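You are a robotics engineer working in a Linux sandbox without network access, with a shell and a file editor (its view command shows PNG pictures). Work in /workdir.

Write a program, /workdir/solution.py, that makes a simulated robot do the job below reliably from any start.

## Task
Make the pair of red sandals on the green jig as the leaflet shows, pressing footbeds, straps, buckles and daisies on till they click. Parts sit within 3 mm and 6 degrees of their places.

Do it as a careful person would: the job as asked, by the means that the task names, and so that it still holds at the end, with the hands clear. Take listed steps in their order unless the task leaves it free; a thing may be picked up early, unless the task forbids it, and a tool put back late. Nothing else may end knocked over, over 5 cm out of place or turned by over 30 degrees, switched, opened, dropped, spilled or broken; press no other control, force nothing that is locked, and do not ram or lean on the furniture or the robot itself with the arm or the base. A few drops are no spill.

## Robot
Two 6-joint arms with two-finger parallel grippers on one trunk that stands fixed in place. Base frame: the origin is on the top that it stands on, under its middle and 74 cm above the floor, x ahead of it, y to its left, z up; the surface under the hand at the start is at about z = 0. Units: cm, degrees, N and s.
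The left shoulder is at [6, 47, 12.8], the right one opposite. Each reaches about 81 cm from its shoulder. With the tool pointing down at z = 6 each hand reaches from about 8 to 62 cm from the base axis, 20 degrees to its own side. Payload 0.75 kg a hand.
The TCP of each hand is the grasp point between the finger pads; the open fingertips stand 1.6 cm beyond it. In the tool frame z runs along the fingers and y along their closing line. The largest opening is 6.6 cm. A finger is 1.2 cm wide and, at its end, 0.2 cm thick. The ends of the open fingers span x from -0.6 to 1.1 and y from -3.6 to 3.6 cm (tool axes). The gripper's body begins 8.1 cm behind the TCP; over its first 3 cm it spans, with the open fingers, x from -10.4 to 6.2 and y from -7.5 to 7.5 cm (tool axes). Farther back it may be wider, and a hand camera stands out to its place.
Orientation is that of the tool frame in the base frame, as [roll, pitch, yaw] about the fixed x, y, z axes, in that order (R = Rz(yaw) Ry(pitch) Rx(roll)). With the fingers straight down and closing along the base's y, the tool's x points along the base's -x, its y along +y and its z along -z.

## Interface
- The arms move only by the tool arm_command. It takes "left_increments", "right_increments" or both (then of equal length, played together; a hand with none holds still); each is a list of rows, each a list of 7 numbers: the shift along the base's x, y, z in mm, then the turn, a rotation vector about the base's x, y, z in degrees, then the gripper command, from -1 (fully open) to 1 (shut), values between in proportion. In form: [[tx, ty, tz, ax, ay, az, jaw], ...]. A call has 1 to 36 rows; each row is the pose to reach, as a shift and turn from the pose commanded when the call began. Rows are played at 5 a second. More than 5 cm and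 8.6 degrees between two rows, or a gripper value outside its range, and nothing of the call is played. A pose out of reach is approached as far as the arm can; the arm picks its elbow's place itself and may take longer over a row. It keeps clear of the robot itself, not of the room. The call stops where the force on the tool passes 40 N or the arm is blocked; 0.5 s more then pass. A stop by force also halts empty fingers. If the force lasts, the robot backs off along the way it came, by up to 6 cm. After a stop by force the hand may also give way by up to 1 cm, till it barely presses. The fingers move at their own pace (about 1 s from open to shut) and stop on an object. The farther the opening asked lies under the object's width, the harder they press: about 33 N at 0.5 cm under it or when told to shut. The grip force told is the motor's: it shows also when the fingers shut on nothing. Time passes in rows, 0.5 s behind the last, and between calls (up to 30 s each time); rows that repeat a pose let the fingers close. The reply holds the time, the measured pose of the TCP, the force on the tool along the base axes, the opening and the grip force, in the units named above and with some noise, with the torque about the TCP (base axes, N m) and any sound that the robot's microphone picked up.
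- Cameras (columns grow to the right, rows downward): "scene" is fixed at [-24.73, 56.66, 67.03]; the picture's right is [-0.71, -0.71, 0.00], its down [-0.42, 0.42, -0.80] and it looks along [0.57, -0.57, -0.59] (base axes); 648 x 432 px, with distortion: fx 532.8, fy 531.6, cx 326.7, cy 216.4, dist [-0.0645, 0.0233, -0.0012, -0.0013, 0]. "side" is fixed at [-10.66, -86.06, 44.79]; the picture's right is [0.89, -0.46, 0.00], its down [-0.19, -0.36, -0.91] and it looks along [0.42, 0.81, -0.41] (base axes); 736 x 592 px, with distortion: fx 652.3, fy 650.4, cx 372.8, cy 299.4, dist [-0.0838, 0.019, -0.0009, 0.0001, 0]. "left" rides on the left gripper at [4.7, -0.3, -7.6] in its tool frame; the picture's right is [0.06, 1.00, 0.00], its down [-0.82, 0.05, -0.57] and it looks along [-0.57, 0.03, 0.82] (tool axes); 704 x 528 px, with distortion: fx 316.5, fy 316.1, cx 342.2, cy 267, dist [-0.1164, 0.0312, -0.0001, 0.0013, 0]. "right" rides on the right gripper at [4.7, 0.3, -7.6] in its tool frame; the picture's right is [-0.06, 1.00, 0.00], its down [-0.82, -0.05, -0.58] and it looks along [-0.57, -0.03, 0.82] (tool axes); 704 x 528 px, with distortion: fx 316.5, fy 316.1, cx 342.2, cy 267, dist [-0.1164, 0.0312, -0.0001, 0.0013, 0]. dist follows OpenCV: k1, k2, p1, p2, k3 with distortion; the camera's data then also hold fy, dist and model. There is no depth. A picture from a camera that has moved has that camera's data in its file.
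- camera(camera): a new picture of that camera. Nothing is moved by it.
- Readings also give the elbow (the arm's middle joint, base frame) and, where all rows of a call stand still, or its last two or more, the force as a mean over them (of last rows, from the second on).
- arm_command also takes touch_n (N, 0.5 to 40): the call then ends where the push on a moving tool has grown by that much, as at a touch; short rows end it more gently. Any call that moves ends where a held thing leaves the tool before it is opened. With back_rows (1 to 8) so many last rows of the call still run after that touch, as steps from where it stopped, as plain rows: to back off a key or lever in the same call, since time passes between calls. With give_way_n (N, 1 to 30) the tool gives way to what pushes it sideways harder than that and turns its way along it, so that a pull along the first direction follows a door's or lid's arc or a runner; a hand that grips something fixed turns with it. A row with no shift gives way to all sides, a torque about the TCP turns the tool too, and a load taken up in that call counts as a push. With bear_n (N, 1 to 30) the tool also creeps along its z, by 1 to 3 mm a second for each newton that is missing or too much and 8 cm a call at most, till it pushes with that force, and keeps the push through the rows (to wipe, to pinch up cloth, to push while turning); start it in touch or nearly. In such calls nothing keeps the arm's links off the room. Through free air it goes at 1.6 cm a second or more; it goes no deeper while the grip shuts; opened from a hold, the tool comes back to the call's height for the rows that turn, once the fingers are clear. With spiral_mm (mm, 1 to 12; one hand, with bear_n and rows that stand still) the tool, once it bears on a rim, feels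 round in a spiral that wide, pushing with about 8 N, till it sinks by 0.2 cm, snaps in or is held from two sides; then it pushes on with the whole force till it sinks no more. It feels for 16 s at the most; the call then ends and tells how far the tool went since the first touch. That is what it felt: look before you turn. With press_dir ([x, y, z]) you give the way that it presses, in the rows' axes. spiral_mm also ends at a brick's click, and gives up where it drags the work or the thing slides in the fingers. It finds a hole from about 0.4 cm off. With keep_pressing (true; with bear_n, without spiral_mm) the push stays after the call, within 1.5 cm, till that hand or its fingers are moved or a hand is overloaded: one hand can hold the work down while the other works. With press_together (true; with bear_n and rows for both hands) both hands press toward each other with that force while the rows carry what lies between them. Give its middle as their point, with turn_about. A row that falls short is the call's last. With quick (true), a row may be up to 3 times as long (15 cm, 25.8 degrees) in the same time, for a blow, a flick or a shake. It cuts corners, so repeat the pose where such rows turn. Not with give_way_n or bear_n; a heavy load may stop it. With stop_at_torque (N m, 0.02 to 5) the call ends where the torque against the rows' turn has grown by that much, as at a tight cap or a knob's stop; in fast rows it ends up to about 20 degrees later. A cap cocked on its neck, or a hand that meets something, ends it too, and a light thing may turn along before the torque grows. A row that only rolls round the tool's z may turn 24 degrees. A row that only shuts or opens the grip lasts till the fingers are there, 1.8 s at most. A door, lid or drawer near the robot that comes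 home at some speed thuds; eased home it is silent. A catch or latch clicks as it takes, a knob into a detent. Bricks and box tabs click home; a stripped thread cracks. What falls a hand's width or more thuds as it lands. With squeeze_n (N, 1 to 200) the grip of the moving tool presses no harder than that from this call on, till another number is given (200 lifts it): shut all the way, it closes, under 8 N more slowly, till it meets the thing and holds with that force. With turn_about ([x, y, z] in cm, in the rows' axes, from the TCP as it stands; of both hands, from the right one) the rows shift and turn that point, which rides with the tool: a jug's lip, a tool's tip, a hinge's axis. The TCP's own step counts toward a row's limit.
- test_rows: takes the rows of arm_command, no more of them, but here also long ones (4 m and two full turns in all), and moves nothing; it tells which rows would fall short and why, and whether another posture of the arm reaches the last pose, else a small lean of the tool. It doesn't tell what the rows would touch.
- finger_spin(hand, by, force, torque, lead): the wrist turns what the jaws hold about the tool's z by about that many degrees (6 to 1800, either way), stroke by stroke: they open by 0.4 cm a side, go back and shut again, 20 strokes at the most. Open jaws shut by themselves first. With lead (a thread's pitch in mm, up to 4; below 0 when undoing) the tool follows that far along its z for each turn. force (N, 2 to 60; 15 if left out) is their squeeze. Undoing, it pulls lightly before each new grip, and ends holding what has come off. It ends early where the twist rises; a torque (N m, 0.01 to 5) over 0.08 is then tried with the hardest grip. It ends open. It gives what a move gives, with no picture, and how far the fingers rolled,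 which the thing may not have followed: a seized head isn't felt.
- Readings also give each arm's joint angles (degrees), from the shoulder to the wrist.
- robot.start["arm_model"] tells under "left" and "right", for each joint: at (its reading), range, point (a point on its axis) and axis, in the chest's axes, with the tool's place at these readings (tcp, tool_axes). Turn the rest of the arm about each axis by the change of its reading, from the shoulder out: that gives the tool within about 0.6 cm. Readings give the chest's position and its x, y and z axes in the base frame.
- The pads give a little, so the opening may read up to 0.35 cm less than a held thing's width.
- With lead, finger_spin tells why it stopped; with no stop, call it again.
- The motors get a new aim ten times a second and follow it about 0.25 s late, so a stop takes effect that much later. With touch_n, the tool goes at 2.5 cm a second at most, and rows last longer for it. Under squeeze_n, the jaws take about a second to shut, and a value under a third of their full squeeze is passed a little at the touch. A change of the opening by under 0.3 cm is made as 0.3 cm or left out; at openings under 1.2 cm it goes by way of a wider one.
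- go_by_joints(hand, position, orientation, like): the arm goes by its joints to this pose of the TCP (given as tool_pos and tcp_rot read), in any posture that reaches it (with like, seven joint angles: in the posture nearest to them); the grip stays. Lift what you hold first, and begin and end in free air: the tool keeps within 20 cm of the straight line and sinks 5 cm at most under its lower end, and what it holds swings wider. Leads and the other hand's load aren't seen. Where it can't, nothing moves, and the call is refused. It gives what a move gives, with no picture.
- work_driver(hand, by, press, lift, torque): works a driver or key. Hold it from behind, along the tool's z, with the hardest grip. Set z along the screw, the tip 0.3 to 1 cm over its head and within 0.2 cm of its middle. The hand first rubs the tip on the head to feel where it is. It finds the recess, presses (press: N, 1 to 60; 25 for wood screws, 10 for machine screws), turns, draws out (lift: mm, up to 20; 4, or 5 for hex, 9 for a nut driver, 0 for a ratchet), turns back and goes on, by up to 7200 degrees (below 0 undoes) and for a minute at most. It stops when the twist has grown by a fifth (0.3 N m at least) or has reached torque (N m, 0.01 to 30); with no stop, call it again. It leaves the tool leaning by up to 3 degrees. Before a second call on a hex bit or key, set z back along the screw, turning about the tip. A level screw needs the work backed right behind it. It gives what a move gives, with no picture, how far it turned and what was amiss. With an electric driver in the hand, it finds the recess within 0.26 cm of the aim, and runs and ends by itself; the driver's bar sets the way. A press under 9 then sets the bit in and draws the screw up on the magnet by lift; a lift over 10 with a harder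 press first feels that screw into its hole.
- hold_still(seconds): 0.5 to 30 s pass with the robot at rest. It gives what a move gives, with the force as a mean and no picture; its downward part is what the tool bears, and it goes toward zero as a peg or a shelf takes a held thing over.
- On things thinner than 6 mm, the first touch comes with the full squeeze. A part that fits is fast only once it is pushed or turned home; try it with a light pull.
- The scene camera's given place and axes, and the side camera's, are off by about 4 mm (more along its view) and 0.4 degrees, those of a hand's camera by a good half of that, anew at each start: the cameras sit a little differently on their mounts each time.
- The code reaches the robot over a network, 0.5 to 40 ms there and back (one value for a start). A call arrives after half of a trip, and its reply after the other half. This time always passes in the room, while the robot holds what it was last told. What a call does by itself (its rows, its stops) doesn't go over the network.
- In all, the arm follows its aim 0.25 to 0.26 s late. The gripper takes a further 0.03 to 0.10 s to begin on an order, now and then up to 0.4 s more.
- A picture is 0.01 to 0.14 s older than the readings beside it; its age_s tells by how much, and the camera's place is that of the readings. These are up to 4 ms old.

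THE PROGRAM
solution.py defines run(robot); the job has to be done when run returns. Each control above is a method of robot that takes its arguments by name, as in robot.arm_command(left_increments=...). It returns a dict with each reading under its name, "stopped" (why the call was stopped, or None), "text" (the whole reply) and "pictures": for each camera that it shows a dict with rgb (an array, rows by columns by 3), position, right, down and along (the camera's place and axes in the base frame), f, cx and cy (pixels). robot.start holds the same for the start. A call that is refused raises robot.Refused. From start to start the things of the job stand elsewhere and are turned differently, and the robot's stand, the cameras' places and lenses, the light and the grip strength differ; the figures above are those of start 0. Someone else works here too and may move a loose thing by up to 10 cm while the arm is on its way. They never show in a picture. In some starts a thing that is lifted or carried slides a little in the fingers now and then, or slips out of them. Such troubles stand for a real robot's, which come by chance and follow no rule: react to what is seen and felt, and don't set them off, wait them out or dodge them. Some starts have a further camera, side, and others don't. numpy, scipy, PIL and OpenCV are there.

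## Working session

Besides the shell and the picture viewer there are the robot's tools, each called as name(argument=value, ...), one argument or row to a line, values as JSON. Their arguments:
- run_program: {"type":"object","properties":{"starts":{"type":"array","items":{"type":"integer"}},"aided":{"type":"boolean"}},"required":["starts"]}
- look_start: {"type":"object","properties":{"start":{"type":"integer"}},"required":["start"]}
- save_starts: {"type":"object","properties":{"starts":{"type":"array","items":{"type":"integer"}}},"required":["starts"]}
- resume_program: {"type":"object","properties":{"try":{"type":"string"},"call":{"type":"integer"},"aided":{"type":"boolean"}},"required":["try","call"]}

Start 0 reads:
t: 0.0
left_tool_pos: [35.15, 2.61, 21.3]
left_tcp_rot: [179.2, -0.5, 179.8]
left_wrist_force: [1.2, -2.3, 0.9]
left_ft_torque: [0.28, 0.18, -0.03]
left_opening: 6.61
left_gripper_force: 0.0
left_joint angles: [56.7, 49.8, 0.0, 13.1, 0.0, 118.1, 56.4]
left_elbow: [20.7, 24.61, 27.56]
right_tool_pos: [30.32, -18.09, 24.73]
right_tcp_rot: [-179.4, -0.6, -179.7]
right_wrist_force: [0.6, 0.9, 0.0]
right_ft_torque: [-0.06, 0.01, -0.02]
right_opening: 6.61
right_gripper_force: 0.0
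right_joint angles: [49.9, 4.2, 0.0, 81.2, 0.1, 95.4, 49.5]
right_elbow: [11.32, -40.8, 42.29]
chest position: [-0.0, 0.02, 12.8]
chest axes: [[1.0, 0.0004, 0.0], [-0.0004, 1.0, 0.0], [0.0, 0.0, 1.0]]
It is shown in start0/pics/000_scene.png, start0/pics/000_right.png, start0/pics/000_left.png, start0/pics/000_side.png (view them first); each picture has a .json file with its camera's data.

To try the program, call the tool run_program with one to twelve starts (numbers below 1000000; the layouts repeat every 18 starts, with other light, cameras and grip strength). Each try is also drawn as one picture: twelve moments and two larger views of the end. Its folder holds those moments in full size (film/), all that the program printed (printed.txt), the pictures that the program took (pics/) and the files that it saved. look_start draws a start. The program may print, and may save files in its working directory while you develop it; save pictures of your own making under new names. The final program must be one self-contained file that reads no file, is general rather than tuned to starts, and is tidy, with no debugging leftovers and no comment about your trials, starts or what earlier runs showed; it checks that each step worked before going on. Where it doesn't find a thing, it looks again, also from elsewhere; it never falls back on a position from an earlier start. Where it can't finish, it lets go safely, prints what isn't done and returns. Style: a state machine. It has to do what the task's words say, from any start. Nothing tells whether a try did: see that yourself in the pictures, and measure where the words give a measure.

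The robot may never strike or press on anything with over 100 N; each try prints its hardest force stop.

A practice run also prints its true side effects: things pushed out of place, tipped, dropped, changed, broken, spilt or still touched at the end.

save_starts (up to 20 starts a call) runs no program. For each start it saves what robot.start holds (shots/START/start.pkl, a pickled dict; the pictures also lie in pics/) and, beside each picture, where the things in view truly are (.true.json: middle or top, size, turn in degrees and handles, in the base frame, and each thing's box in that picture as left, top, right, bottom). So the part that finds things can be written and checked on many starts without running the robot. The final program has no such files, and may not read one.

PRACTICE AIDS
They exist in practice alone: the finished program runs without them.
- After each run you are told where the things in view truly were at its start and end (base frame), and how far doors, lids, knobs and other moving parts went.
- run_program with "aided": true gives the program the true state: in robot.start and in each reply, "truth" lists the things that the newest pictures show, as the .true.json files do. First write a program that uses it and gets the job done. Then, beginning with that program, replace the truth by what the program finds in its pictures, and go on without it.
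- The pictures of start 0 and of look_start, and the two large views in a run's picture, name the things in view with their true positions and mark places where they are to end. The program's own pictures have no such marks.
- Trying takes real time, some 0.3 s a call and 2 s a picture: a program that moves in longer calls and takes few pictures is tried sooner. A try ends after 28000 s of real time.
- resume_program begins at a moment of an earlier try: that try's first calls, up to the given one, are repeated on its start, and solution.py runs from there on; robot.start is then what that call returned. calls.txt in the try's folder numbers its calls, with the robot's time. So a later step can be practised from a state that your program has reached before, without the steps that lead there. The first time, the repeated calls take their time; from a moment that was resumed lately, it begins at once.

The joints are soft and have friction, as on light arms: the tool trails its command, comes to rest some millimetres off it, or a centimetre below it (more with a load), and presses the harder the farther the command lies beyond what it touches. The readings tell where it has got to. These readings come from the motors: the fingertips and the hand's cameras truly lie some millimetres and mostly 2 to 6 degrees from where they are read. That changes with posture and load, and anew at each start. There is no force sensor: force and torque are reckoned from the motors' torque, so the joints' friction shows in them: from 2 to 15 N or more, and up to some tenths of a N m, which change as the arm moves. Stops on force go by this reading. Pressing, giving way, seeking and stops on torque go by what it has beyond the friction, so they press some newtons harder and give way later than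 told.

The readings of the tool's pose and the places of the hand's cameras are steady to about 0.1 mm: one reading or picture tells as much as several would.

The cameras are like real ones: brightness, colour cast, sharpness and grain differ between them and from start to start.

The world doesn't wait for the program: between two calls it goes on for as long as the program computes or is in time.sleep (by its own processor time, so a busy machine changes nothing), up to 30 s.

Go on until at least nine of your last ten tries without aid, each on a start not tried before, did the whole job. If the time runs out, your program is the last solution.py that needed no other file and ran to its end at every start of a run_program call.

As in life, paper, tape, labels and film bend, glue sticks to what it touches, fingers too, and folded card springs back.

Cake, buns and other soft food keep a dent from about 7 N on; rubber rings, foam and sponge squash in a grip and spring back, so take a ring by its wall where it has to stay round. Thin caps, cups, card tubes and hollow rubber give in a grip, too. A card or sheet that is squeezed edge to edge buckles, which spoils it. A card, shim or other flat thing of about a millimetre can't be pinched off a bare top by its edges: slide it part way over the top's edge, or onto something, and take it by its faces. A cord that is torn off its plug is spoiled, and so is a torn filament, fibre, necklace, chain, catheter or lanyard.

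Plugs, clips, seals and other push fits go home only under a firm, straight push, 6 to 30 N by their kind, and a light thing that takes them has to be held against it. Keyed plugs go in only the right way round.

```bash
cd /workdir; ls -laR . | head -60; cat start0/pics/*.json; nproc; free -g; python3 -V; pip list 2>/dev/null
```

```text
.:
total 16
drwxr-xr-x  4 agent agent 4096 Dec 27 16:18 .
drwxr-xr-x 22 root  root  4096 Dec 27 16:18 ..
drwxr-xr-x  2 agent agent 4096 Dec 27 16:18 pics
drwxr-xr-x  3 agent agent 4096 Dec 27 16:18 start0

./pics:
total 8
drwxr-xr-x 2 agent agent 4096 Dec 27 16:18 .
drwxr-xr-x 4 agent agent 4096 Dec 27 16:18 ..

./start0:
total 12
drwxr-xr-x 3 agent agent 4096 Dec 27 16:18 .
drwxr-xr-x 4 agent agent 4096 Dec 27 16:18 ..
drwxr-xr-x 2 agent agent 4096 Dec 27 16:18 pics

./start0/pics:
total 1936
drwxr-xr-x 2 agent agent   4096 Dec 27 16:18 .
drwxr-xr-x 3 agent agent   4096 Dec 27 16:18 ..
-rw-r--r-- 1 agent agent    271 Jan  1  1970 000_left.json
-rw-r--r-- 1 agent agent 456095 Jan  1  1970 000_left.png
-rw-r--r-- 1 agent agent    274 Jan  1  1970 000_right.json
-rw-r--r-- 1 agent agent 463173 Jan  1  1970 000_right.png
-rw-r--r-- 1 agent agent    276 Jan  1  1970 000_scene.json
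-rw-r--r-- 1 agent agent 344348 Jan  1  1970 000_scene.png
-rw-r--r-- 1 agent agent    275 Jan  1  1970 000_side.json
-rw-r--r-- 1 agent agent 680863 Jan  1  1970 000_side.png
{"position": [30.48, 2.32, 28.67], "right": [-0.0562, 0.9983, 0.0136], "down": [0.822, 0.0385, 0.5681], "along": [0.5667, 0.043, -0.8228], "f": 316.5, "cx": 342.2, "cy": 267.0, "fy": 316.1, "dist": [-0.1164, 0.0312, -0.0001, 0.0013, 0], "model": "radial", "age_s": 0.109}{"position": [25.67, -17.8, 32.35], "right": [0.053, 0.9985, -0.0127], "down": [0.8227, -0.0365, 0.5672], "along": [0.566, -0.0406, -0.8235], "f": 316.5, "cx": 342.2, "cy": 267.0, "fy": 316.1, "dist": [-0.1164, 0.0312, -0.0001, 0.0013, 0], "model": "radial", "age_s": 0.111}{"position": [-24.73, 56.66, 67.03], "right": [-0.7078, -0.7064, 0.0], "down": [-0.4196, 0.4205, -0.8044], "along": [0.5683, -0.5694, -0.594], "f": 532.8, "cx": 326.7, "cy": 216.4, "fy": 531.6, "dist": [-0.0645, 0.0233, -0.0012, -0.0013, 0], "model": "radial", "age_s": 0.095}{"position": [-10.66, -86.06, 44.79], "right": [0.8858, -0.4641, 0.0], "down": [-0.1897, -0.3621, -0.9126], "along": [0.4236, 0.8084, -0.4088], "f": 652.3, "cx": 372.8, "cy": 299.4, "fy": 650.4, "dist": [-0.0838, 0.019, -0.0009, 0.0001, 0], "model": "radial", "age_s": 0.101}2
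               total        used        free      shared  buff/cache   available
Mem:               3           0           3           0           0           3
Swap:              0           0           0
Python 3.13.15
```

View /workdir/start0/pics/000_scene.png

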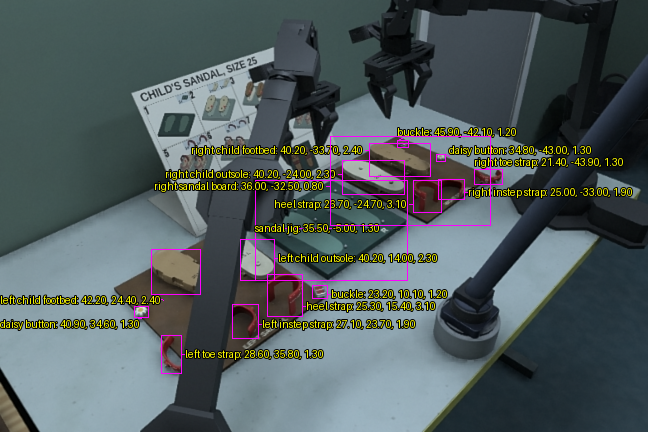

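View /workdir/start0/pics/000_right.png

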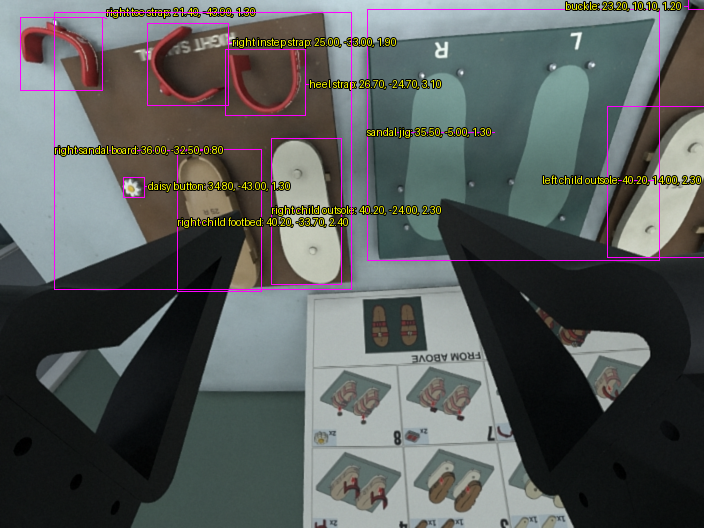

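View /workdir/start0/pics/000_left.png

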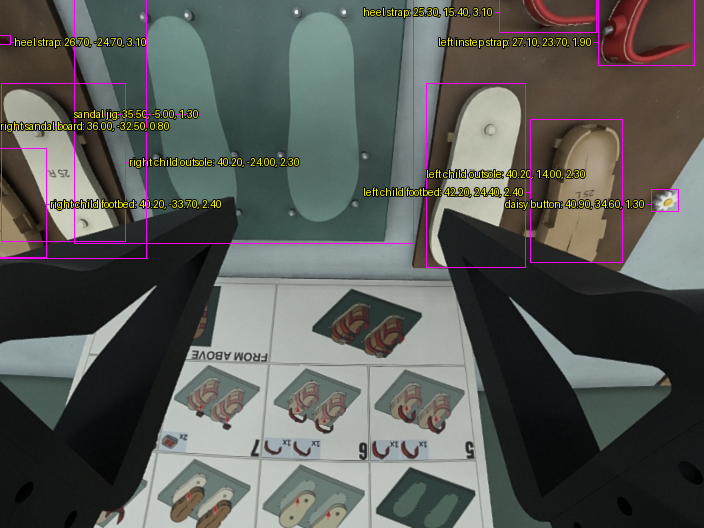

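View /workdir/start0/pics/000_side.png

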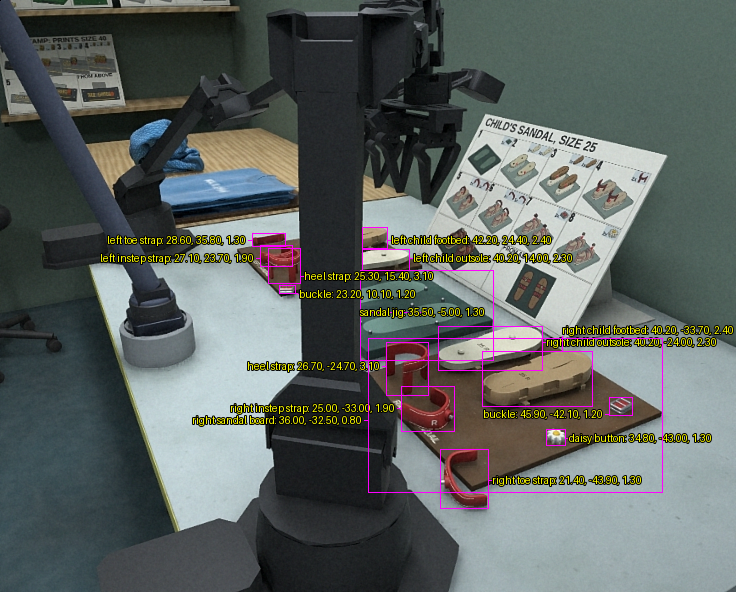

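save_starts(
  starts=[0,1,2,3,4,5,6,7,8,9,10,11,12,13,14,15,16,17],
)

```text
shots/0: start.pkl, pics/000_scene.true.json, pics/000_right.true.json, pics/000_left.true.json, pics/000_side.true.json
shots/1: start.pkl, pics/000_scene.true.json, pics/000_right.true.json, pics/000_left.true.json, pics/000_side.true.json
shots/2: start.pkl, pics/000_scene.true.json, pics/000_right.true.json, pics/000_left.true.json, pics/000_side.true.json
shots/3: start.pkl, pics/000_scene.true.json, pics/000_right.true.json, pics/000_left.true.json, pics/000_side.true.json
shots/4: start.pkl, pics/000_scene.true.json, pics/000_right.true.json, pics/000_left.true.json, pics/000_side.true.json
shots/5: start.pkl, pics/000_scene.true.json, pics/000_right.true.json, pics/000_left.true.json, pics/000_side.true.json
shots/6: start.pkl, pics/000_scene.true.json, pics/000_right.true.json, pics/000_left.true.json, pics/000_side.true.json
shots/7: start.pkl, pics/000_scene.true.json, pics/000_right.true.json, pics/000_left.true.json, pics/000_side.true.json
shots/8: start.pkl, pics/000_scene.true.json, pics/000_right.true.json, pics/000_left.true.json, pics/000_side.true.json
shots/9: start.pkl, pics/000_scene.true.json, pics/000_right.true.json, pics/000_left.true.json, pics/000_side.true.json
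shots/10: start.pkl, pics/000_scene.true.json, pics/000_right.true.json, pics/000_left.true.json, pics/000_side.true.json
shots/11: start.pkl, pics/000_scene.true.json, pics/000_right.true.json, pics/000_left.true.json, pics/000_side.true.json
shots/12: start.pkl, pics/000_scene.true.json, pics/000_right.true.json, pics/000_left.true.json, pics/000_side.true.json
shots/13: start.pkl, pics/000_scene.true.json, pics/000_right.true.json, pics/000_left.true.json, pics/000_side.true.json
shots/14: start.pkl, pics/000_scene.true.json, pics/000_right.true.json, pics/000_left.true.json, pics/000_side.true.json
shots/15: start.pkl, pics/000_scene.true.json, pics/000_right.true.json, pics/000_left.true.json, pics/000_side.true.json
shots/16: start.pkl, pics/000_scene.true.json, pics/000_right.true.json, pics/000_left.true.json, pics/000_side.true.json
shots/17: start.pkl, pics/000_scene.true.json, pics/000_right.true.json, pics/000_left.true.json, pics/000_side.true.json
```

```bash
cd /workdir; ls -R shots/0 shots/1; cat shots/0/pics/000_side.true.json; echo; python3 -c "
import pickle,numpy as np
s=pickle.load(open('shots/0/start.pkl','rb'))
for k,v in s.items():
    if k=='pictures':
        for c,p in v.items(): print(c,{a:(b.shape if hasattr(b,'shape') else b) for a,b in p.items()})
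    else: print(k,':',v)
"; python3 -c "import numpy,scipy,cv2,PIL; print(numpy.__version__,scipy.__version__,cv2.__version__,PIL.__version__)"; python3 -c "import matplotlib"; which gcc g++ cc
```

```text
shots/0:
pics
start.pkl

shots/0/pics:
000_left.json
000_left.png
000_left.true.json
000_right.json
000_right.png
000_right.true.json
000_scene.json
000_scene.png
000_scene.true.json
000_side.json
000_side.png
000_side.true.json

shots/1:
pics
start.pkl

shots/1/pics:
000_left.json
000_left.png
000_left.true.json
000_right.json
000_right.png
000_right.true.json
000_scene.json
000_scene.png
000_scene.true.json
000_side.json
000_side.png
000_side.true.json
{"time_s": 0.0, "things": [{"name": "sandal jig", "centre": [35.5, -5.0, 1.3], "size": [23.0, 21.5, 2.5], "yaw": -90.0, "tilt": 0, "foot_top_z": [0.0, 2.5], "box": [360, 270, 493, 360]}, {"name": "left child outsole", "centre": [40.2, 14.0, 2.3], "size": [6.4, 16.7, 1.5], "yaw": -90.0, "tilt": 0, "foot_top_z": [1.5, 3.0], "box": [362, 249, 409, 270]}, {"name": "right child outsole", "centre": [40.2, -24.0, 2.3], "size": [6.4, 16.7, 1.5], "yaw": -90.0, "tilt": 0, "foot_top_z": [1.5, 3.0], "box": [438, 326, 542, 370]}, {"name": "left child footbed", "centre": [42.2, 24.4, 2.4], "size": [6.2, 16.5, 1.7], "yaw": -78.0, "tilt": 0, "foot_top_z": [1.5, 3.2], "box": [362, 227, 387, 248]}, {"name": "heel strap", "centre": [25.3, 15.4, 3.1], "size": [5.1, 4.4, 4.6], "yaw": 5.0, "tilt": 0, "foot_top_z": [0.8, 5.4], "box": [268, 248, 300, 283]}, {"name": "left instep strap", "centre": [27.1, 23.7, 1.9], "size": [5.4, 2.2, 5.3], "yaw": 22.0, "tilt": 90, "foot_top_z": [0.8, 3.0], "box": [260, 245, 292, 266]}, {"name": "buckle", "centre": [23.2, 10.1, 1.2], "size": [2.4, 1.9, 0.8], "yaw": -27.0, "tilt": 0, "foot_top_z": [0.8, 1.7],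 "box": [279, 285, 295, 293]}, {"name": "left toe strap", "centre": [28.6, 35.8, 1.3], "size": [6.4, 1.6, 4.3], "yaw": -175.0, "tilt": 112, "foot_top_z": [-0.3, 3.0], "box": [252, 233, 285, 246]}, {"name": "daisy button", "centre": [40.9, 34.6, 1.3], "size": [2.0, 2.0, 0.9], "yaw": -117.0, "tilt": 0, "foot_top_z": [0.8, 1.7]}, {"name": "right child footbed", "centre": [40.2, -33.7, 2.4], "size": [6.2, 16.5, 1.7], "yaw": -90.0, "tilt": 0, "foot_top_z": [1.5, 3.2], "box": [482, 351, 592, 406]}, {"name": "heel strap", "centre": [26.7, -24.7, 3.1], "size": [5.1, 4.4, 4.6], "yaw": 87.0, "tilt": 0, "foot_top_z": [0.8, 5.4], "box": [386, 342, 428, 395]}, {"name": "right instep strap", "centre": [25.0, -33.0, 1.9], "size": [5.4, 2.2, 5.3], "yaw": 18.0, "tilt": 90, "foot_top_z": [0.8, 3.0], "box": [401, 386, 454, 431]}, {"name": "buckle", "centre": [45.9, -42.1, 1.2], "size": [2.4, 1.9, 0.8], "yaw": -173.0, "tilt": 0, "foot_top_z": [0.8, 1.7], "box": [609, 397, 632, 415]}, {"name": "right toe strap", "centre": [21.4, -43.9, 1.3], "size": [6.4, 1.6, 4.3], "yaw": -116.0, "tilt": 95, "foot_top_z": [-0.2, 2.7], "box": [440, 449, 488, 508]}, {"name": "daisy button", "centre": [34.8, -43.0, 1.3], "size": [2.0, 2.0, 0.9], "yaw": 73.0, "tilt": 0, "foot_top_z": [0.8, 1.7], "box": [546, 429, 565, 445]}, {"name": "right sandal board", "centre": [36.0, -32.5, 0.8], "size": [25.0, 28.0, 1.5], "yaw": -90.0, "tilt": 0, "foot_top_z": [0.0, 1.5], "box": [368, 338, 662, 492]}]}
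stopped : None
text : t: 0.0
left_tool_pos: [35.15, 2.61, 21.3]
left_tcp_rot: [179.2, -0.5, 179.8]
left_wrist_force: [1.2, -2.3, 0.9]
left_ft_torque: [0.28, 0.18, -0.03]
left_opening: 6.61
left_gripper_force: 0.0
left_joint angles: [56.7, 49.8, 0.0, 13.1, 0.0, 118.1, 56.4]
left_elbow: [20.7, 24.61, 27.56]
right_tool_pos: [30.32, -18.09, 24.73]
right_tcp_rot: [-179.4, -0.6, -179.7]
right_wrist_force: [0.6, 0.9, 0.0]
right_ft_torque: [-0.06, 0.01, -0.02]
right_opening: 6.61
right_gripper_force: 0.0
right_joint angles: [49.9, 4.2, 0.0, 81.2, 0.1, 95.4, 49.5]
right_elbow: [11.32, -40.8, 42.29]
chest position: [-0.0, 0.02, 12.8]
chest axes: [[1.0, 0.0004, 0.0], [-0.0004, 1.0, 0.0], [0.0, 0.0, 1.0]]
t : 0.0
left_tool_pos : [35.15, 2.61, 21.3]
left_tcp_rot : [179.2, -0.5, 179.8]
left_wrist_force : [1.2, -2.3, 0.9]
left_ft_torque : [0.28, 0.18, -0.03]
left_opening : 6.61
left_gripper_force : 0.0
left_joint angles : [56.7, 49.8, 0.0, 13.1, 0.0, 118.1, 56.4]
left_elbow : [20.7, 24.61, 27.56]
right_tool_pos : [30.32, -18.09, 24.73]
right_tcp_rot : [-179.4, -0.6, -179.7]
right_wrist_force : [0.6, 0.9, 0.0]
right_ft_torque : [-0.06, 0.01, -0.02]
right_opening : 6.61
right_gripper_force : 0.0
right_joint angles : [49.9, 4.2, 0.0, 81.2, 0.1, 95.4, 49.5]
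right_elbow : [11.32, -40.8, 42.29]
chest position : [-0.0, 0.02, 12.8]
chest axes : [[1.0, 0.0004, 0.0], [-0.0004, 1.0, 0.0], [0.0, 0.0, 1.0]]
scene {'position': (3,), 'right': (3,), 'down': (3,), 'along': (3,), 'f': 532.8, 'cx': 326.7, 'cy': 216.4, 'fy': 531.6, 'dist': (5,), 'model': 'radial', 'age_s': 0.095, 'rgb': (432, 648, 3)}
right {'position': (3,), 'right': (3,), 'down': (3,), 'along': (3,), 'f': 316.5, 'cx': 342.2, 'cy': 267.0, 'fy': 316.1, 'dist': (5,), 'model': 'radial', 'age_s': 0.111, 'rgb': (528, 704, 3)}
left {'position': (3,), 'right': (3,), 'down': (3,), 'along': (3,), 'f': 316.5, 'cx': 342.2, 'cy': 267.0, 'fy': 316.1, 'dist': (5,), 'model': 'radial', 'age_s': 0.109, 'rgb': (528, 704, 3)}
side {'position': (3,), 'right': (3,), 'down': (3,), 'along': (3,), 'f': 652.3, 'cx': 372.8, 'cy': 299.4, 'fy': 650.4, 'dist': (5,), 'model': 'radial', 'age_s': 0.101, 'rgb': (592, 736, 3)}
arm_model : {'left': {'at': [56.71, 49.81, 0.0, 13.09, 0.0, 118.09, 56.41], 'range': [[-175.0, 175.0], [-104.0, 70.0], [0.0, 0.0], [2.0, 178.0], [-175.0, 175.0], [-105.0, 126.0], [-175.0, 175.0]], 'point': [[6.0, 47.0, -4.8], [6.0, 47.0, 0.0], [6.0, 47.0, 0.0], [20.69, 24.63, 14.81], [30.46, 9.75, 23.92], [35.35, 2.31, 28.48], [35.25, 2.46, 18.0]], 'axis': [[0.0, 0.0, -1.0], [0.8359, 0.5489, 0.0], [0.0, 0.0, 0.0], [0.8359, 0.5489, 0.0], [-0.4887, 0.7441, -0.4555], [0.8359, 0.5489, 0.0], [0.0096, -0.0145, 0.9998]], 'slides': [False, False, False, False, False, False, False], 'tcp': [35.17, 2.6, 8.5], 'tool_axes': [[-1.0, 0.0043, 0.0089], [0.0044, 0.9999, 0.0145], [-0.0088, 0.0145, -0.9999]]}, 'right': {'at': [49.9, 4.21, 0.0, 81.18, 0.08, 95.45, 49.54], 'range': [[-175.0, 175.0], [-104.0, 70.0], [0.0, 0.0], [2.0, 178.0], [-175.0, 175.0], [-105.0, 126.0], [-175.0, 175.0]], 'point': [[6.0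, -47.0, -4.8], [6.0, -47.0, 0.0], [6.0, -47.0, 0.0], [11.25, -40.77, 29.48], [24.09, -25.52, 31.09], [30.51, -17.9, 31.9], [30.4, -18.01, 21.42]], 'axis': [[0.0, 0.0, 1.0], [-0.7649, 0.6441, 0.0], [0.0, 0.0, 0.0], [-0.7649, 0.6441, 0.0], [0.642, 0.7625, 0.0803], [-0.765, 0.644, 0.0014], [-0.0106, -0.0103, -0.9999]], 'slides': [False, False, False, False, False, False, False], 'tcp': [30.3, -18.1, 11.92], 'tool_axes': [[-0.9999, -0.0055, 0.0098], [-0.0056, 0.9999, -0.0102], [-0.0098, -0.0103, -0.9999]]}}
2.3.5 1.16.1 4.12.0 12.3.0Traceback (most recent call last):
  File "<string>", line 1, in <module>
    import matplotlib
ModuleNotFoundError: No module named 'matplotlib'
which: no gcc in (/usr/local/sbin:/usr/local/bin:/usr/sbin:/usr/bin:/sbin:/bin)
which: no g++ in (/usr/local/sbin:/usr/local/bin:/usr/sbin:/usr/bin:/sbin:/bin)
which: no cc in (/usr/local/sbin:/usr/local/bin:/usr/sbin:/usr/bin:/sbin:/bin)
```

```bash
cd /workdir; mkdir -p tmp; cat > tools.py <<'EOF'
import cv2, numpy as np, json, pickle, glob, os
def crop(path, box, scale, out, gamma=1.0):
    im=cv2.imread(path) if isinstance(path,str) else path
    l,t,r,b=box
    c=im[t:b,l:r]
    c=cv2.resize(c,None,fx=scale,fy=scale,interpolation=cv2.INTER_CUBIC)
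    if gamma!=1.0: c=(255*(c/255.0)**gamma).astype(np.uint8)
    if out: cv2.imwrite(out,c)
    return c
def sheet(ims, cols, out, size=None):
    ims=[cv2.imread(i) if isinstance(i,str) else i for i in ims]
    if size is None: size=(ims[0].shape[1],ims[0].shape[0])
    ims=[cv2.resize(i,size,interpolation=cv2.INTER_AREA if i.shape[1]>size[0] else cv2.INTER_CUBIC) for i in ims]
    while len(ims)%cols: ims.append(np.zeros_like(ims[0]))
    s=np.vstack([np.hstack(ims[i:i+cols]) for i in range(0,len(ims),cols)])
    cv2.imwrite(out,s)
def truth(n):
    T={}
    for f in glob.glob(f'/workdir/shots/{n}/pics/*.true.json'):
        for t in json.load(open(f))['things']:
            T[(t['name'],tuple(t['centre']))]=t
    return list(T.values())
EOF
python3 -c "
from tools import *
crop('shots/0/pics/000_side.png',(420,100,680,330),5,'tmp/a.png')
sheet([f'shots/{i}/pics/000_scene.png' for i in range(9)],3,'tmp/b.png')
for n in range(6):
    print('---',n)
    for t in sorted(truth(n),key=lambda t:t['name']): print({k:v for k,v in t.items() if k!='box'})
"
```

```text
--- 0
{'name': 'buckle', 'centre': [23.2, 10.1, 1.2], 'size': [2.4, 1.9, 0.8], 'yaw': -27.0, 'tilt': 0, 'foot_top_z': [0.8, 1.7]}
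{'name': 'buckle', 'centre': [45.9, -42.1, 1.2], 'size': [2.4, 1.9, 0.8], 'yaw': -173.0, 'tilt': 0, 'foot_top_z': [0.8, 1.7]}
{'name': 'daisy button', 'centre': [40.9, 34.6, 1.3], 'size': [2.0, 2.0, 0.9], 'yaw': -117.0, 'tilt': 0, 'foot_top_z': [0.8, 1.7]}
{'name': 'daisy button', 'centre': [34.8, -43.0, 1.3], 'size': [2.0, 2.0, 0.9], 'yaw': 73.0, 'tilt': 0, 'foot_top_z': [0.8, 1.7]}
{'name': 'heel strap', 'centre': [25.3, 15.4, 3.1], 'size': [5.1, 4.4, 4.6], 'yaw': 5.0, 'tilt': 0, 'foot_top_z': [0.8, 5.4]}
{'name': 'heel strap', 'centre': [26.7, -24.7, 3.1], 'size': [5.1, 4.4, 4.6], 'yaw': 87.0, 'tilt': 0, 'foot_top_z': [0.8, 5.4]}
{'name': 'left child footbed', 'centre': [42.2, 24.4, 2.4], 'size': [6.2, 16.5, 1.7], 'yaw': -78.0, 'tilt': 0, 'foot_top_z': [1.5, 3.2]}
{'name': 'left child outsole', 'centre': [40.2, 14.0, 2.3], 'size': [6.4, 16.7, 1.5], 'yaw': -90.0, 'tilt': 0, 'foot_top_z': [1.5, 3.0]}
{'name': 'left instep strap', 'centre': [27.1, 23.7, 1.9], 'size': [5.4, 2.2, 5.3], 'yaw': 22.0, 'tilt': 90, 'foot_top_z': [0.8, 3.0]}
{'name': 'left toe strap', 'centre': [28.6, 35.8, 1.3], 'size': [6.4, 1.6, 4.3], 'yaw': -175.0, 'tilt': 112, 'foot_top_z': [-0.3, 3.0]}
{'name': 'right child footbed', 'centre': [40.2, -33.7, 2.4], 'size': [6.2, 16.5, 1.7], 'yaw': -90.0, 'tilt': 0, 'foot_top_z': [1.5, 3.2]}
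{'name': 'right child outsole', 'centre': [40.2, -24.0, 2.3], 'size': [6.4, 16.7, 1.5], 'yaw': -90.0, 'tilt': 0, 'foot_top_z': [1.5, 3.0]}
{'name': 'right instep strap', 'centre': [25.0, -33.0, 1.9], 'size': [5.4, 2.2, 5.3], 'yaw': 18.0, 'tilt': 90, 'foot_top_z': [0.8, 3.0]}
{'name': 'right sandal board', 'centre': [36.0, -32.5, 0.8], 'size': [25.0, 28.0, 1.5], 'yaw': -90.0, 'tilt': 0, 'foot_top_z': [0.0, 1.5]}
{'name': 'right toe strap', 'centre': [21.4, -43.9, 1.3], 'size': [6.4, 1.6, 4.3], 'yaw': -116.0, 'tilt': 95, 'foot_top_z': [-0.2, 2.7]}
{'name': 'sandal jig', 'centre': [35.5, -5.0, 1.3], 'size': [23.0, 21.5, 2.5], 'yaw': -90.0, 'tilt': 0, 'foot_top_z': [0.0, 2.5]}
--- 1
{'name': 'buckle', 'centre': [33.2, 38.1, 1.2], 'size': [2.4, 1.9, 0.8], 'yaw': -90.0, 'tilt': 0, 'foot_top_z': [0.8, 1.7]}
{'name': 'daisy button', 'centre': [22.5, 39.3, 1.3], 'size': [2.0, 2.0, 0.9], 'yaw': 175.0, 'tilt': 0, 'foot_top_z': [0.8, 1.7]}
{'name': 'daisy button', 'centre': [48.2, -38.3, 1.3], 'size': [2.0, 2.0, 0.9], 'yaw': -48.0, 'tilt': 0, 'foot_top_z': [0.8, 1.7]}
{'name': 'heel strap', 'centre': [25.9, 20.1, 3.1], 'size': [5.1, 4.4, 4.6], 'yaw': -90.0, 'tilt': 0, 'foot_top_z': [0.8, 5.4]}
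{'name': 'heel strap', 'centre': [26.2, -19.0, 3.1], 'size': [5.1, 4.4, 4.6], 'yaw': -90.0, 'tilt': 0, 'foot_top_z': [0.8, 5.4]}
{'name': 'left child footbed', 'centre': [39.9, 29.8, 2.4], 'size': [6.2, 16.5, 1.7], 'yaw': -90.0, 'tilt': 0, 'foot_top_z': [1.5, 3.2]}
{'name': 'left child outsole', 'centre': [39.9, 20.1, 2.3], 'size': [6.4, 16.7, 1.5], 'yaw': -90.0, 'tilt': 0, 'foot_top_z': [1.5, 3.0]}
{'name': 'left instep strap', 'centre': [26.7, 29.0, 1.9], 'size': [5.4, 2.2, 5.3], 'yaw': -123.0, 'tilt': 90, 'foot_top_z': [0.8, 3.0]}
{'name': 'left sandal board', 'centre': [35.7, 28.6, 0.8], 'size': [25.0, 28.0, 1.5], 'yaw': -90.0, 'tilt': 0, 'foot_top_z': [0.0, 1.5]}
{'name': 'left toe strap', 'centre': [39.7, 37.6, 1.6], 'size': [6.4, 1.6, 4.3], 'yaw': 83.0, 'tilt': 90, 'foot_top_z': [0.8, 2.4]}
{'name': 'right child footbed', 'centre': [37.4, -32.0, 2.3], 'size': [6.2, 16.5, 1.7], 'yaw': -44.0, 'tilt': 6, 'foot_top_z': [0.6, 3.9]}
{'name': 'right child outsole', 'centre': [40.2, -19.0, 2.3], 'size': [6.4, 16.7, 1.5], 'yaw': -90.0, 'tilt': 0, 'foot_top_z': [1.5, 3.0]}
{'name': 'right instep strap', 'centre': [26.5, -27.5, 3.4], 'size': [5.4, 2.2, 5.3], 'yaw': -90.0, 'tilt': 0, 'foot_top_z': [0.8, 6.1]}
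{'name': 'right sandal board', 'centre': [36.0, -27.5, 0.8], 'size': [25.0, 28.0, 1.5], 'yaw': -90.0, 'tilt': 0, 'foot_top_z': [0.0, 1.5]}
{'name': 'right toe strap', 'centre': [13.7, -29.3, 0.8], 'size': [6.4, 1.6, 4.3], 'yaw': 45.0, 'tilt': 90, 'foot_top_z': [0.0, 1.6]}
{'name': 'sandal jig', 'centre': [35.4, 0.0, 1.3], 'size': [23.0, 21.5, 2.5], 'yaw': -90.0, 'tilt': 0, 'foot_top_z': [0.0, 2.5]}
--- 2
{'name': 'buckle', 'centre': [18.7, 37.8, 1.2], 'size': [2.4, 1.9, 0.8], 'yaw': -94.0, 'tilt': 0, 'foot_top_z': [0.8, 1.7]}
{'name': 'buckle', 'centre': [39.7, -35.3, 1.1], 'size': [2.4, 1.9, 0.8], 'yaw': 56.0, 'tilt': 30, 'foot_top_z': [0.0, 2.3]}
{'name': 'daisy button', 'centre': [33.2, 43.2, 1.3], 'size': [2.0, 2.0, 0.9], 'yaw': 102.0, 'tilt': 0, 'foot_top_z': [0.8, 1.7]}
{'name': 'daisy button', 'centre': [44.0, -31.1, 1.3], 'size': [2.0, 2.0, 0.9], 'yaw': -107.0, 'tilt': 0, 'foot_top_z': [0.8, 1.7]}
{'name': 'heel strap', 'centre': [21.5, 23.7, 3.1], 'size': [5.1, 4.4, 4.6], 'yaw': 107.0, 'tilt': 0, 'foot_top_z': [0.8, 5.4]}
{'name': 'heel strap', 'centre': [19.4, -12.1, 3.1], 'size': [5.1, 4.4, 4.6], 'yaw': -171.0, 'tilt': 0, 'foot_top_z': [0.8, 5.4]}
{'name': 'left child footbed', 'centre': [35.2, 33.7, 2.4], 'size': [6.2, 16.5, 1.7], 'yaw': -90.0, 'tilt': 0, 'foot_top_z': [1.5, 3.2]}
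{'name': 'left child outsole', 'centre': [35.2, 24.0, 2.3], 'size': [6.4, 16.7, 1.5], 'yaw': -90.0, 'tilt': 0, 'foot_top_z': [1.5, 3.0]}
{'name': 'left instep strap', 'centre': [20.6, 29.4, 1.9], 'size': [5.4, 2.2, 5.3], 'yaw': -19.0, 'tilt': 90, 'foot_top_z': [0.8, 3.0]}
{'name': 'left toe strap', 'centre': [22.0, 46.1, 1.3], 'size': [6.4, 1.6, 4.3], 'yaw': -132.0, 'tilt': 91, 'foot_top_z': [-0.1, 2.6]}
{'name': 'right child footbed', 'centre': [35.2, -23.7, 2.4], 'size': [6.2, 16.5, 1.7], 'yaw': -90.0, 'tilt': 0, 'foot_top_z': [1.5, 3.2]}
{'name': 'right child outsole', 'centre': [35.2, -14.0, 2.3], 'size': [6.4, 16.7, 1.5], 'yaw': -90.0, 'tilt': 0, 'foot_top_z': [1.5, 3.0]}
{'name': 'right instep strap', 'centre': [21.9, -19.5, 1.9], 'size': [5.4, 2.2, 5.3], 'yaw': 91.0, 'tilt': 90, 'foot_top_z': [0.8, 3.0]}
{'name': 'right sandal board', 'centre': [31.0, -22.5, 0.8], 'size': [25.0, 28.0, 1.5], 'yaw': -90.0, 'tilt': 0, 'foot_top_z': [0.0, 1.5]}
{'name': 'right toe strap', 'centre': [0.4, -24.3, 0.8], 'size': [6.4, 1.6, 4.3], 'yaw': -89.0, 'tilt': 90, 'foot_top_z': [0.0, 1.6]}
{'name': 'sandal jig', 'centre': [30.4, 5.0, 1.3], 'size': [23.0, 21.5, 2.5], 'yaw': -90.0, 'tilt': 0, 'foot_top_z': [0.0, 2.5]}
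--- 3
{'name': 'buckle', 'centre': [42.2, 43.0, 1.2], 'size': [2.4, 1.9, 0.8], 'yaw': 65.0, 'tilt': 0, 'foot_top_z': [0.8, 1.7]}
{'name': 'buckle', 'centre': [42.8, -32.3, 1.2], 'size': [2.4, 1.9, 0.8], 'yaw': 129.0, 'tilt': 0, 'foot_top_z': [0.8, 1.7]}
{'name': 'daisy button', 'centre': [38.2, 42.6, 1.3], 'size': [2.0, 2.0, 0.9], 'yaw': -96.0, 'tilt': 0, 'foot_top_z': [0.8, 1.7]}
{'name': 'daisy button', 'centre': [29.0, -31.2, 1.3], 'size': [2.0, 2.0, 0.9], 'yaw': 36.0, 'tilt': 0, 'foot_top_z': [0.8, 1.7]}
{'name': 'heel strap', 'centre': [22.5, 20.7, 2.9], 'size': [5.1, 4.4, 4.6], 'yaw': -107.0, 'tilt': 11, 'foot_top_z': [0.0, 5.8]}
{'name': 'heel strap', 'centre': [20.8, -11.3, 3.1], 'size': [5.1, 4.4, 4.6], 'yaw': -119.0, 'tilt': 0, 'foot_top_z': [0.8, 5.4]}
{'name': 'left child footbed', 'centre': [35.2, 33.7, 2.4], 'size': [6.2, 16.5, 1.7], 'yaw': -90.0, 'tilt': 0, 'foot_top_z': [1.5, 3.2]}
{'name': 'left child outsole', 'centre': [35.2, 24.0, 2.3], 'size': [6.4, 16.7, 1.5], 'yaw': -90.0, 'tilt': 0, 'foot_top_z': [1.5, 3.0]}
{'name': 'left instep strap', 'centre': [21.3, 36.9, 1.9], 'size': [5.4, 2.2, 5.3], 'yaw': 25.0, 'tilt': 90, 'foot_top_z': [0.8, 3.0]}
{'name': 'left sandal board', 'centre': [31.0, 32.5, 0.8], 'size': [25.0, 28.0, 1.5], 'yaw': -90.0, 'tilt': 0, 'foot_top_z': [0.0, 1.5]}
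{'name': 'left toe strap', 'centre': [22.2, 45.9, 1.3], 'size': [6.4, 1.6, 4.3], 'yaw': -106.0, 'tilt': 86, 'foot_top_z': [0.0, 2.7]}
{'name': 'right child footbed', 'centre': [35.2, -23.7, 2.4], 'size': [6.2, 16.5, 1.7], 'yaw': -90.0, 'tilt': 0, 'foot_top_z': [1.5, 3.2]}
{'name': 'right child outsole', 'centre': [35.2, -14.0, 2.3], 'size': [6.4, 16.7, 1.5], 'yaw': -90.0, 'tilt': 0, 'foot_top_z': [1.5, 3.0]}
{'name': 'right instep strap', 'centre': [21.5, -22.5, 3.4], 'size': [5.4, 2.2, 5.3], 'yaw': -90.0, 'tilt': 0, 'foot_top_z': [0.8, 6.1]}
{'name': 'right toe strap', 'centre': [8.6, -32.9, 0.8], 'size': [6.4, 1.6, 4.3], 'yaw': -167.0, 'tilt': 90, 'foot_top_z': [0.0, 1.6]}
{'name': 'sandal jig', 'centre': [30.4, 5.0, 1.3], 'size': [23.0, 21.5, 2.5], 'yaw': -90.0, 'tilt': 0, 'foot_top_z': [0.0, 2.5]}
--- 4
{'name': 'buckle', 'centre': [22.2, 35.2, 1.2], 'size': [2.4, 1.9, 0.8], 'yaw': -163.0, 'tilt': 0, 'foot_top_z': [0.8, 1.7]}
{'name': 'buckle', 'centre': [42.5, -35.7, 1.2], 'size': [2.4, 1.9, 0.8], 'yaw': 130.0, 'tilt': 0, 'foot_top_z': [0.8, 1.7]}
{'name': 'daisy button', 'centre': [47.6, 37.5, 1.3], 'size': [2.0, 2.0, 0.9], 'yaw': 75.0, 'tilt': 0, 'foot_top_z': [0.8, 1.7]}
{'name': 'daisy button', 'centre': [38.4, -40.7, 0.9], 'size': [2.0, 2.0, 0.9], 'yaw': -178.0, 'tilt': 74, 'foot_top_z': [-0.1, 2.0]}
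{'name': 'heel strap', 'centre': [24.1, 16.9, 3.1], 'size': [5.1, 4.4, 4.6], 'yaw': -15.0, 'tilt': 0, 'foot_top_z': [0.8, 5.4]}
{'name': 'heel strap', 'centre': [26.2, -19.0, 3.1], 'size': [5.1, 4.4, 4.6], 'yaw': -90.0, 'tilt': 0, 'foot_top_z': [0.8, 5.4]}
{'name': 'left child footbed', 'centre': [40.2, 28.7, 2.4], 'size': [6.2, 16.5, 1.7], 'yaw': -90.0, 'tilt': 0, 'foot_top_z': [1.5, 3.2]}
{'name': 'left child outsole', 'centre': [40.2, 19.0, 2.3], 'size': [6.4, 16.7, 1.5], 'yaw': -90.0, 'tilt': 0, 'foot_top_z': [1.5, 3.0]}
{'name': 'left instep strap', 'centre': [27.3, 26.6, 1.9], 'size': [5.4, 2.2, 5.3], 'yaw': -113.0, 'tilt': 90, 'foot_top_z': [0.8, 3.0]}
{'name': 'left toe strap', 'centre': [33.2, 36.6, 1.6], 'size': [6.4, 1.6, 4.3], 'yaw': -62.0, 'tilt': 90, 'foot_top_z': [0.8, 2.4]}
{'name': 'right child footbed', 'centre': [40.2, -28.7, 2.4], 'size': [6.2, 16.5, 1.7], 'yaw': -90.0, 'tilt': 0, 'foot_top_z': [1.5, 3.2]}
{'name': 'right child outsole', 'centre': [40.2, -19.0, 2.3], 'size': [6.4, 16.7, 1.5], 'yaw': -90.0, 'tilt': 0, 'foot_top_z': [1.5, 3.0]}
{'name': 'right instep strap', 'centre': [26.8, -27.3, 1.9], 'size': [5.4, 2.2, 5.3], 'yaw': -41.0, 'tilt': 90, 'foot_top_z': [0.8, 3.0]}
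{'name': 'right sandal board', 'centre': [36.0, -27.5, 0.8], 'size': [25.0, 28.0, 1.5], 'yaw': -90.0, 'tilt': 0, 'foot_top_z': [0.0, 1.5]}
{'name': 'right toe strap', 'centre': [17.5, -35.3, 0.8], 'size': [6.4, 1.6, 4.3], 'yaw': 65.0, 'tilt': 90, 'foot_top_z': [0.0, 1.6]}
{'name': 'sandal jig', 'centre': [35.4, 0.0, 1.3], 'size': [23.0, 21.5, 2.5], 'yaw': -90.0, 'tilt': 0, 'foot_top_z': [0.0, 2.5]}
--- 5
{'name': 'buckle', 'centre': [28.6, 43.6, 1.2], 'size': [2.4, 1.9, 0.8], 'yaw': -130.0, 'tilt': 0, 'foot_top_z': [0.8, 1.7]}
{'name': 'buckle', 'centre': [41.2, -33.6, 1.2], 'size': [2.4, 1.9, 0.8], 'yaw': -140.0, 'tilt': 0, 'foot_top_z': [0.8, 1.7]}
{'name': 'daisy button', 'centre': [33.6, 44.8, 1.3], 'size': [2.0, 2.0, 0.9], 'yaw': -136.0, 'tilt': 0, 'foot_top_z': [0.8, 1.7]}
{'name': 'daisy button', 'centre': [29.7, -31.0, 1.3], 'size': [2.0, 2.0, 0.9], 'yaw': -118.0, 'tilt': 0, 'foot_top_z': [0.8, 1.7]}
{'name': 'heel strap', 'centre': [21.1, 22.8, 3.1], 'size': [5.1, 4.4, 4.6], 'yaw': 141.0, 'tilt': 0, 'foot_top_z': [0.8, 5.4]}
{'name': 'heel strap', 'centre': [21.2, -14.0, 3.1], 'size': [5.1, 4.4, 4.6], 'yaw': -90.0, 'tilt': 0, 'foot_top_z': [0.8, 5.4]}
{'name': 'left child footbed', 'centre': [36.3, 36.2, 2.4], 'size': [6.2, 16.5, 1.7], 'yaw': -112.0, 'tilt': 0, 'foot_top_z': [1.5, 3.2]}
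{'name': 'left child outsole', 'centre': [35.2, 24.0, 2.3], 'size': [6.4, 16.7, 1.5], 'yaw': -90.0, 'tilt': 0, 'foot_top_z': [1.5, 3.0]}
{'name': 'left instep strap', 'centre': [21.5, 32.5, 3.4], 'size': [5.4, 2.2, 5.3], 'yaw': -90.0, 'tilt': 0, 'foot_top_z': [0.8, 6.1]}
{'name': 'left sandal board', 'centre': [31.0, 32.5, 0.8], 'size': [25.0, 28.0, 1.5], 'yaw': -90.0, 'tilt': 0, 'foot_top_z': [0.0, 1.5]}
{'name': 'left toe strap', 'centre': [24.4, 46.3, 1.4], 'size': [6.4, 1.6, 4.3], 'yaw': 100.0, 'tilt': 90, 'foot_top_z': [0.0, 2.7]}
{'name': 'right child footbed', 'centre': [35.2, -23.7, 2.4], 'size': [6.2, 16.5, 1.7], 'yaw': -90.0, 'tilt': 0, 'foot_top_z': [1.5, 3.2]}
{'name': 'right child outsole', 'centre': [35.2, -14.0, 2.3], 'size': [6.4, 16.7, 1.5], 'yaw': -90.0, 'tilt': 0, 'foot_top_z': [1.5, 3.0]}
{'name': 'right instep strap', 'centre': [21.0, -25.4, 1.9], 'size': [5.4, 2.2, 5.3], 'yaw': 15.0, 'tilt': 90, 'foot_top_z': [0.8, 3.0]}
{'name': 'right toe strap', 'centre': [7.3, -25.6, 0.8], 'size': [6.4, 1.6, 4.3], 'yaw': 58.0, 'tilt': 90, 'foot_top_z': [0.0, 1.6]}
{'name': 'sandal jig', 'centre': [30.4, 5.0, 1.3], 'size': [23.0, 21.5, 2.5], 'yaw': -90.0, 'tilt': 0, 'foot_top_z': [0.0, 2.5]}
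```

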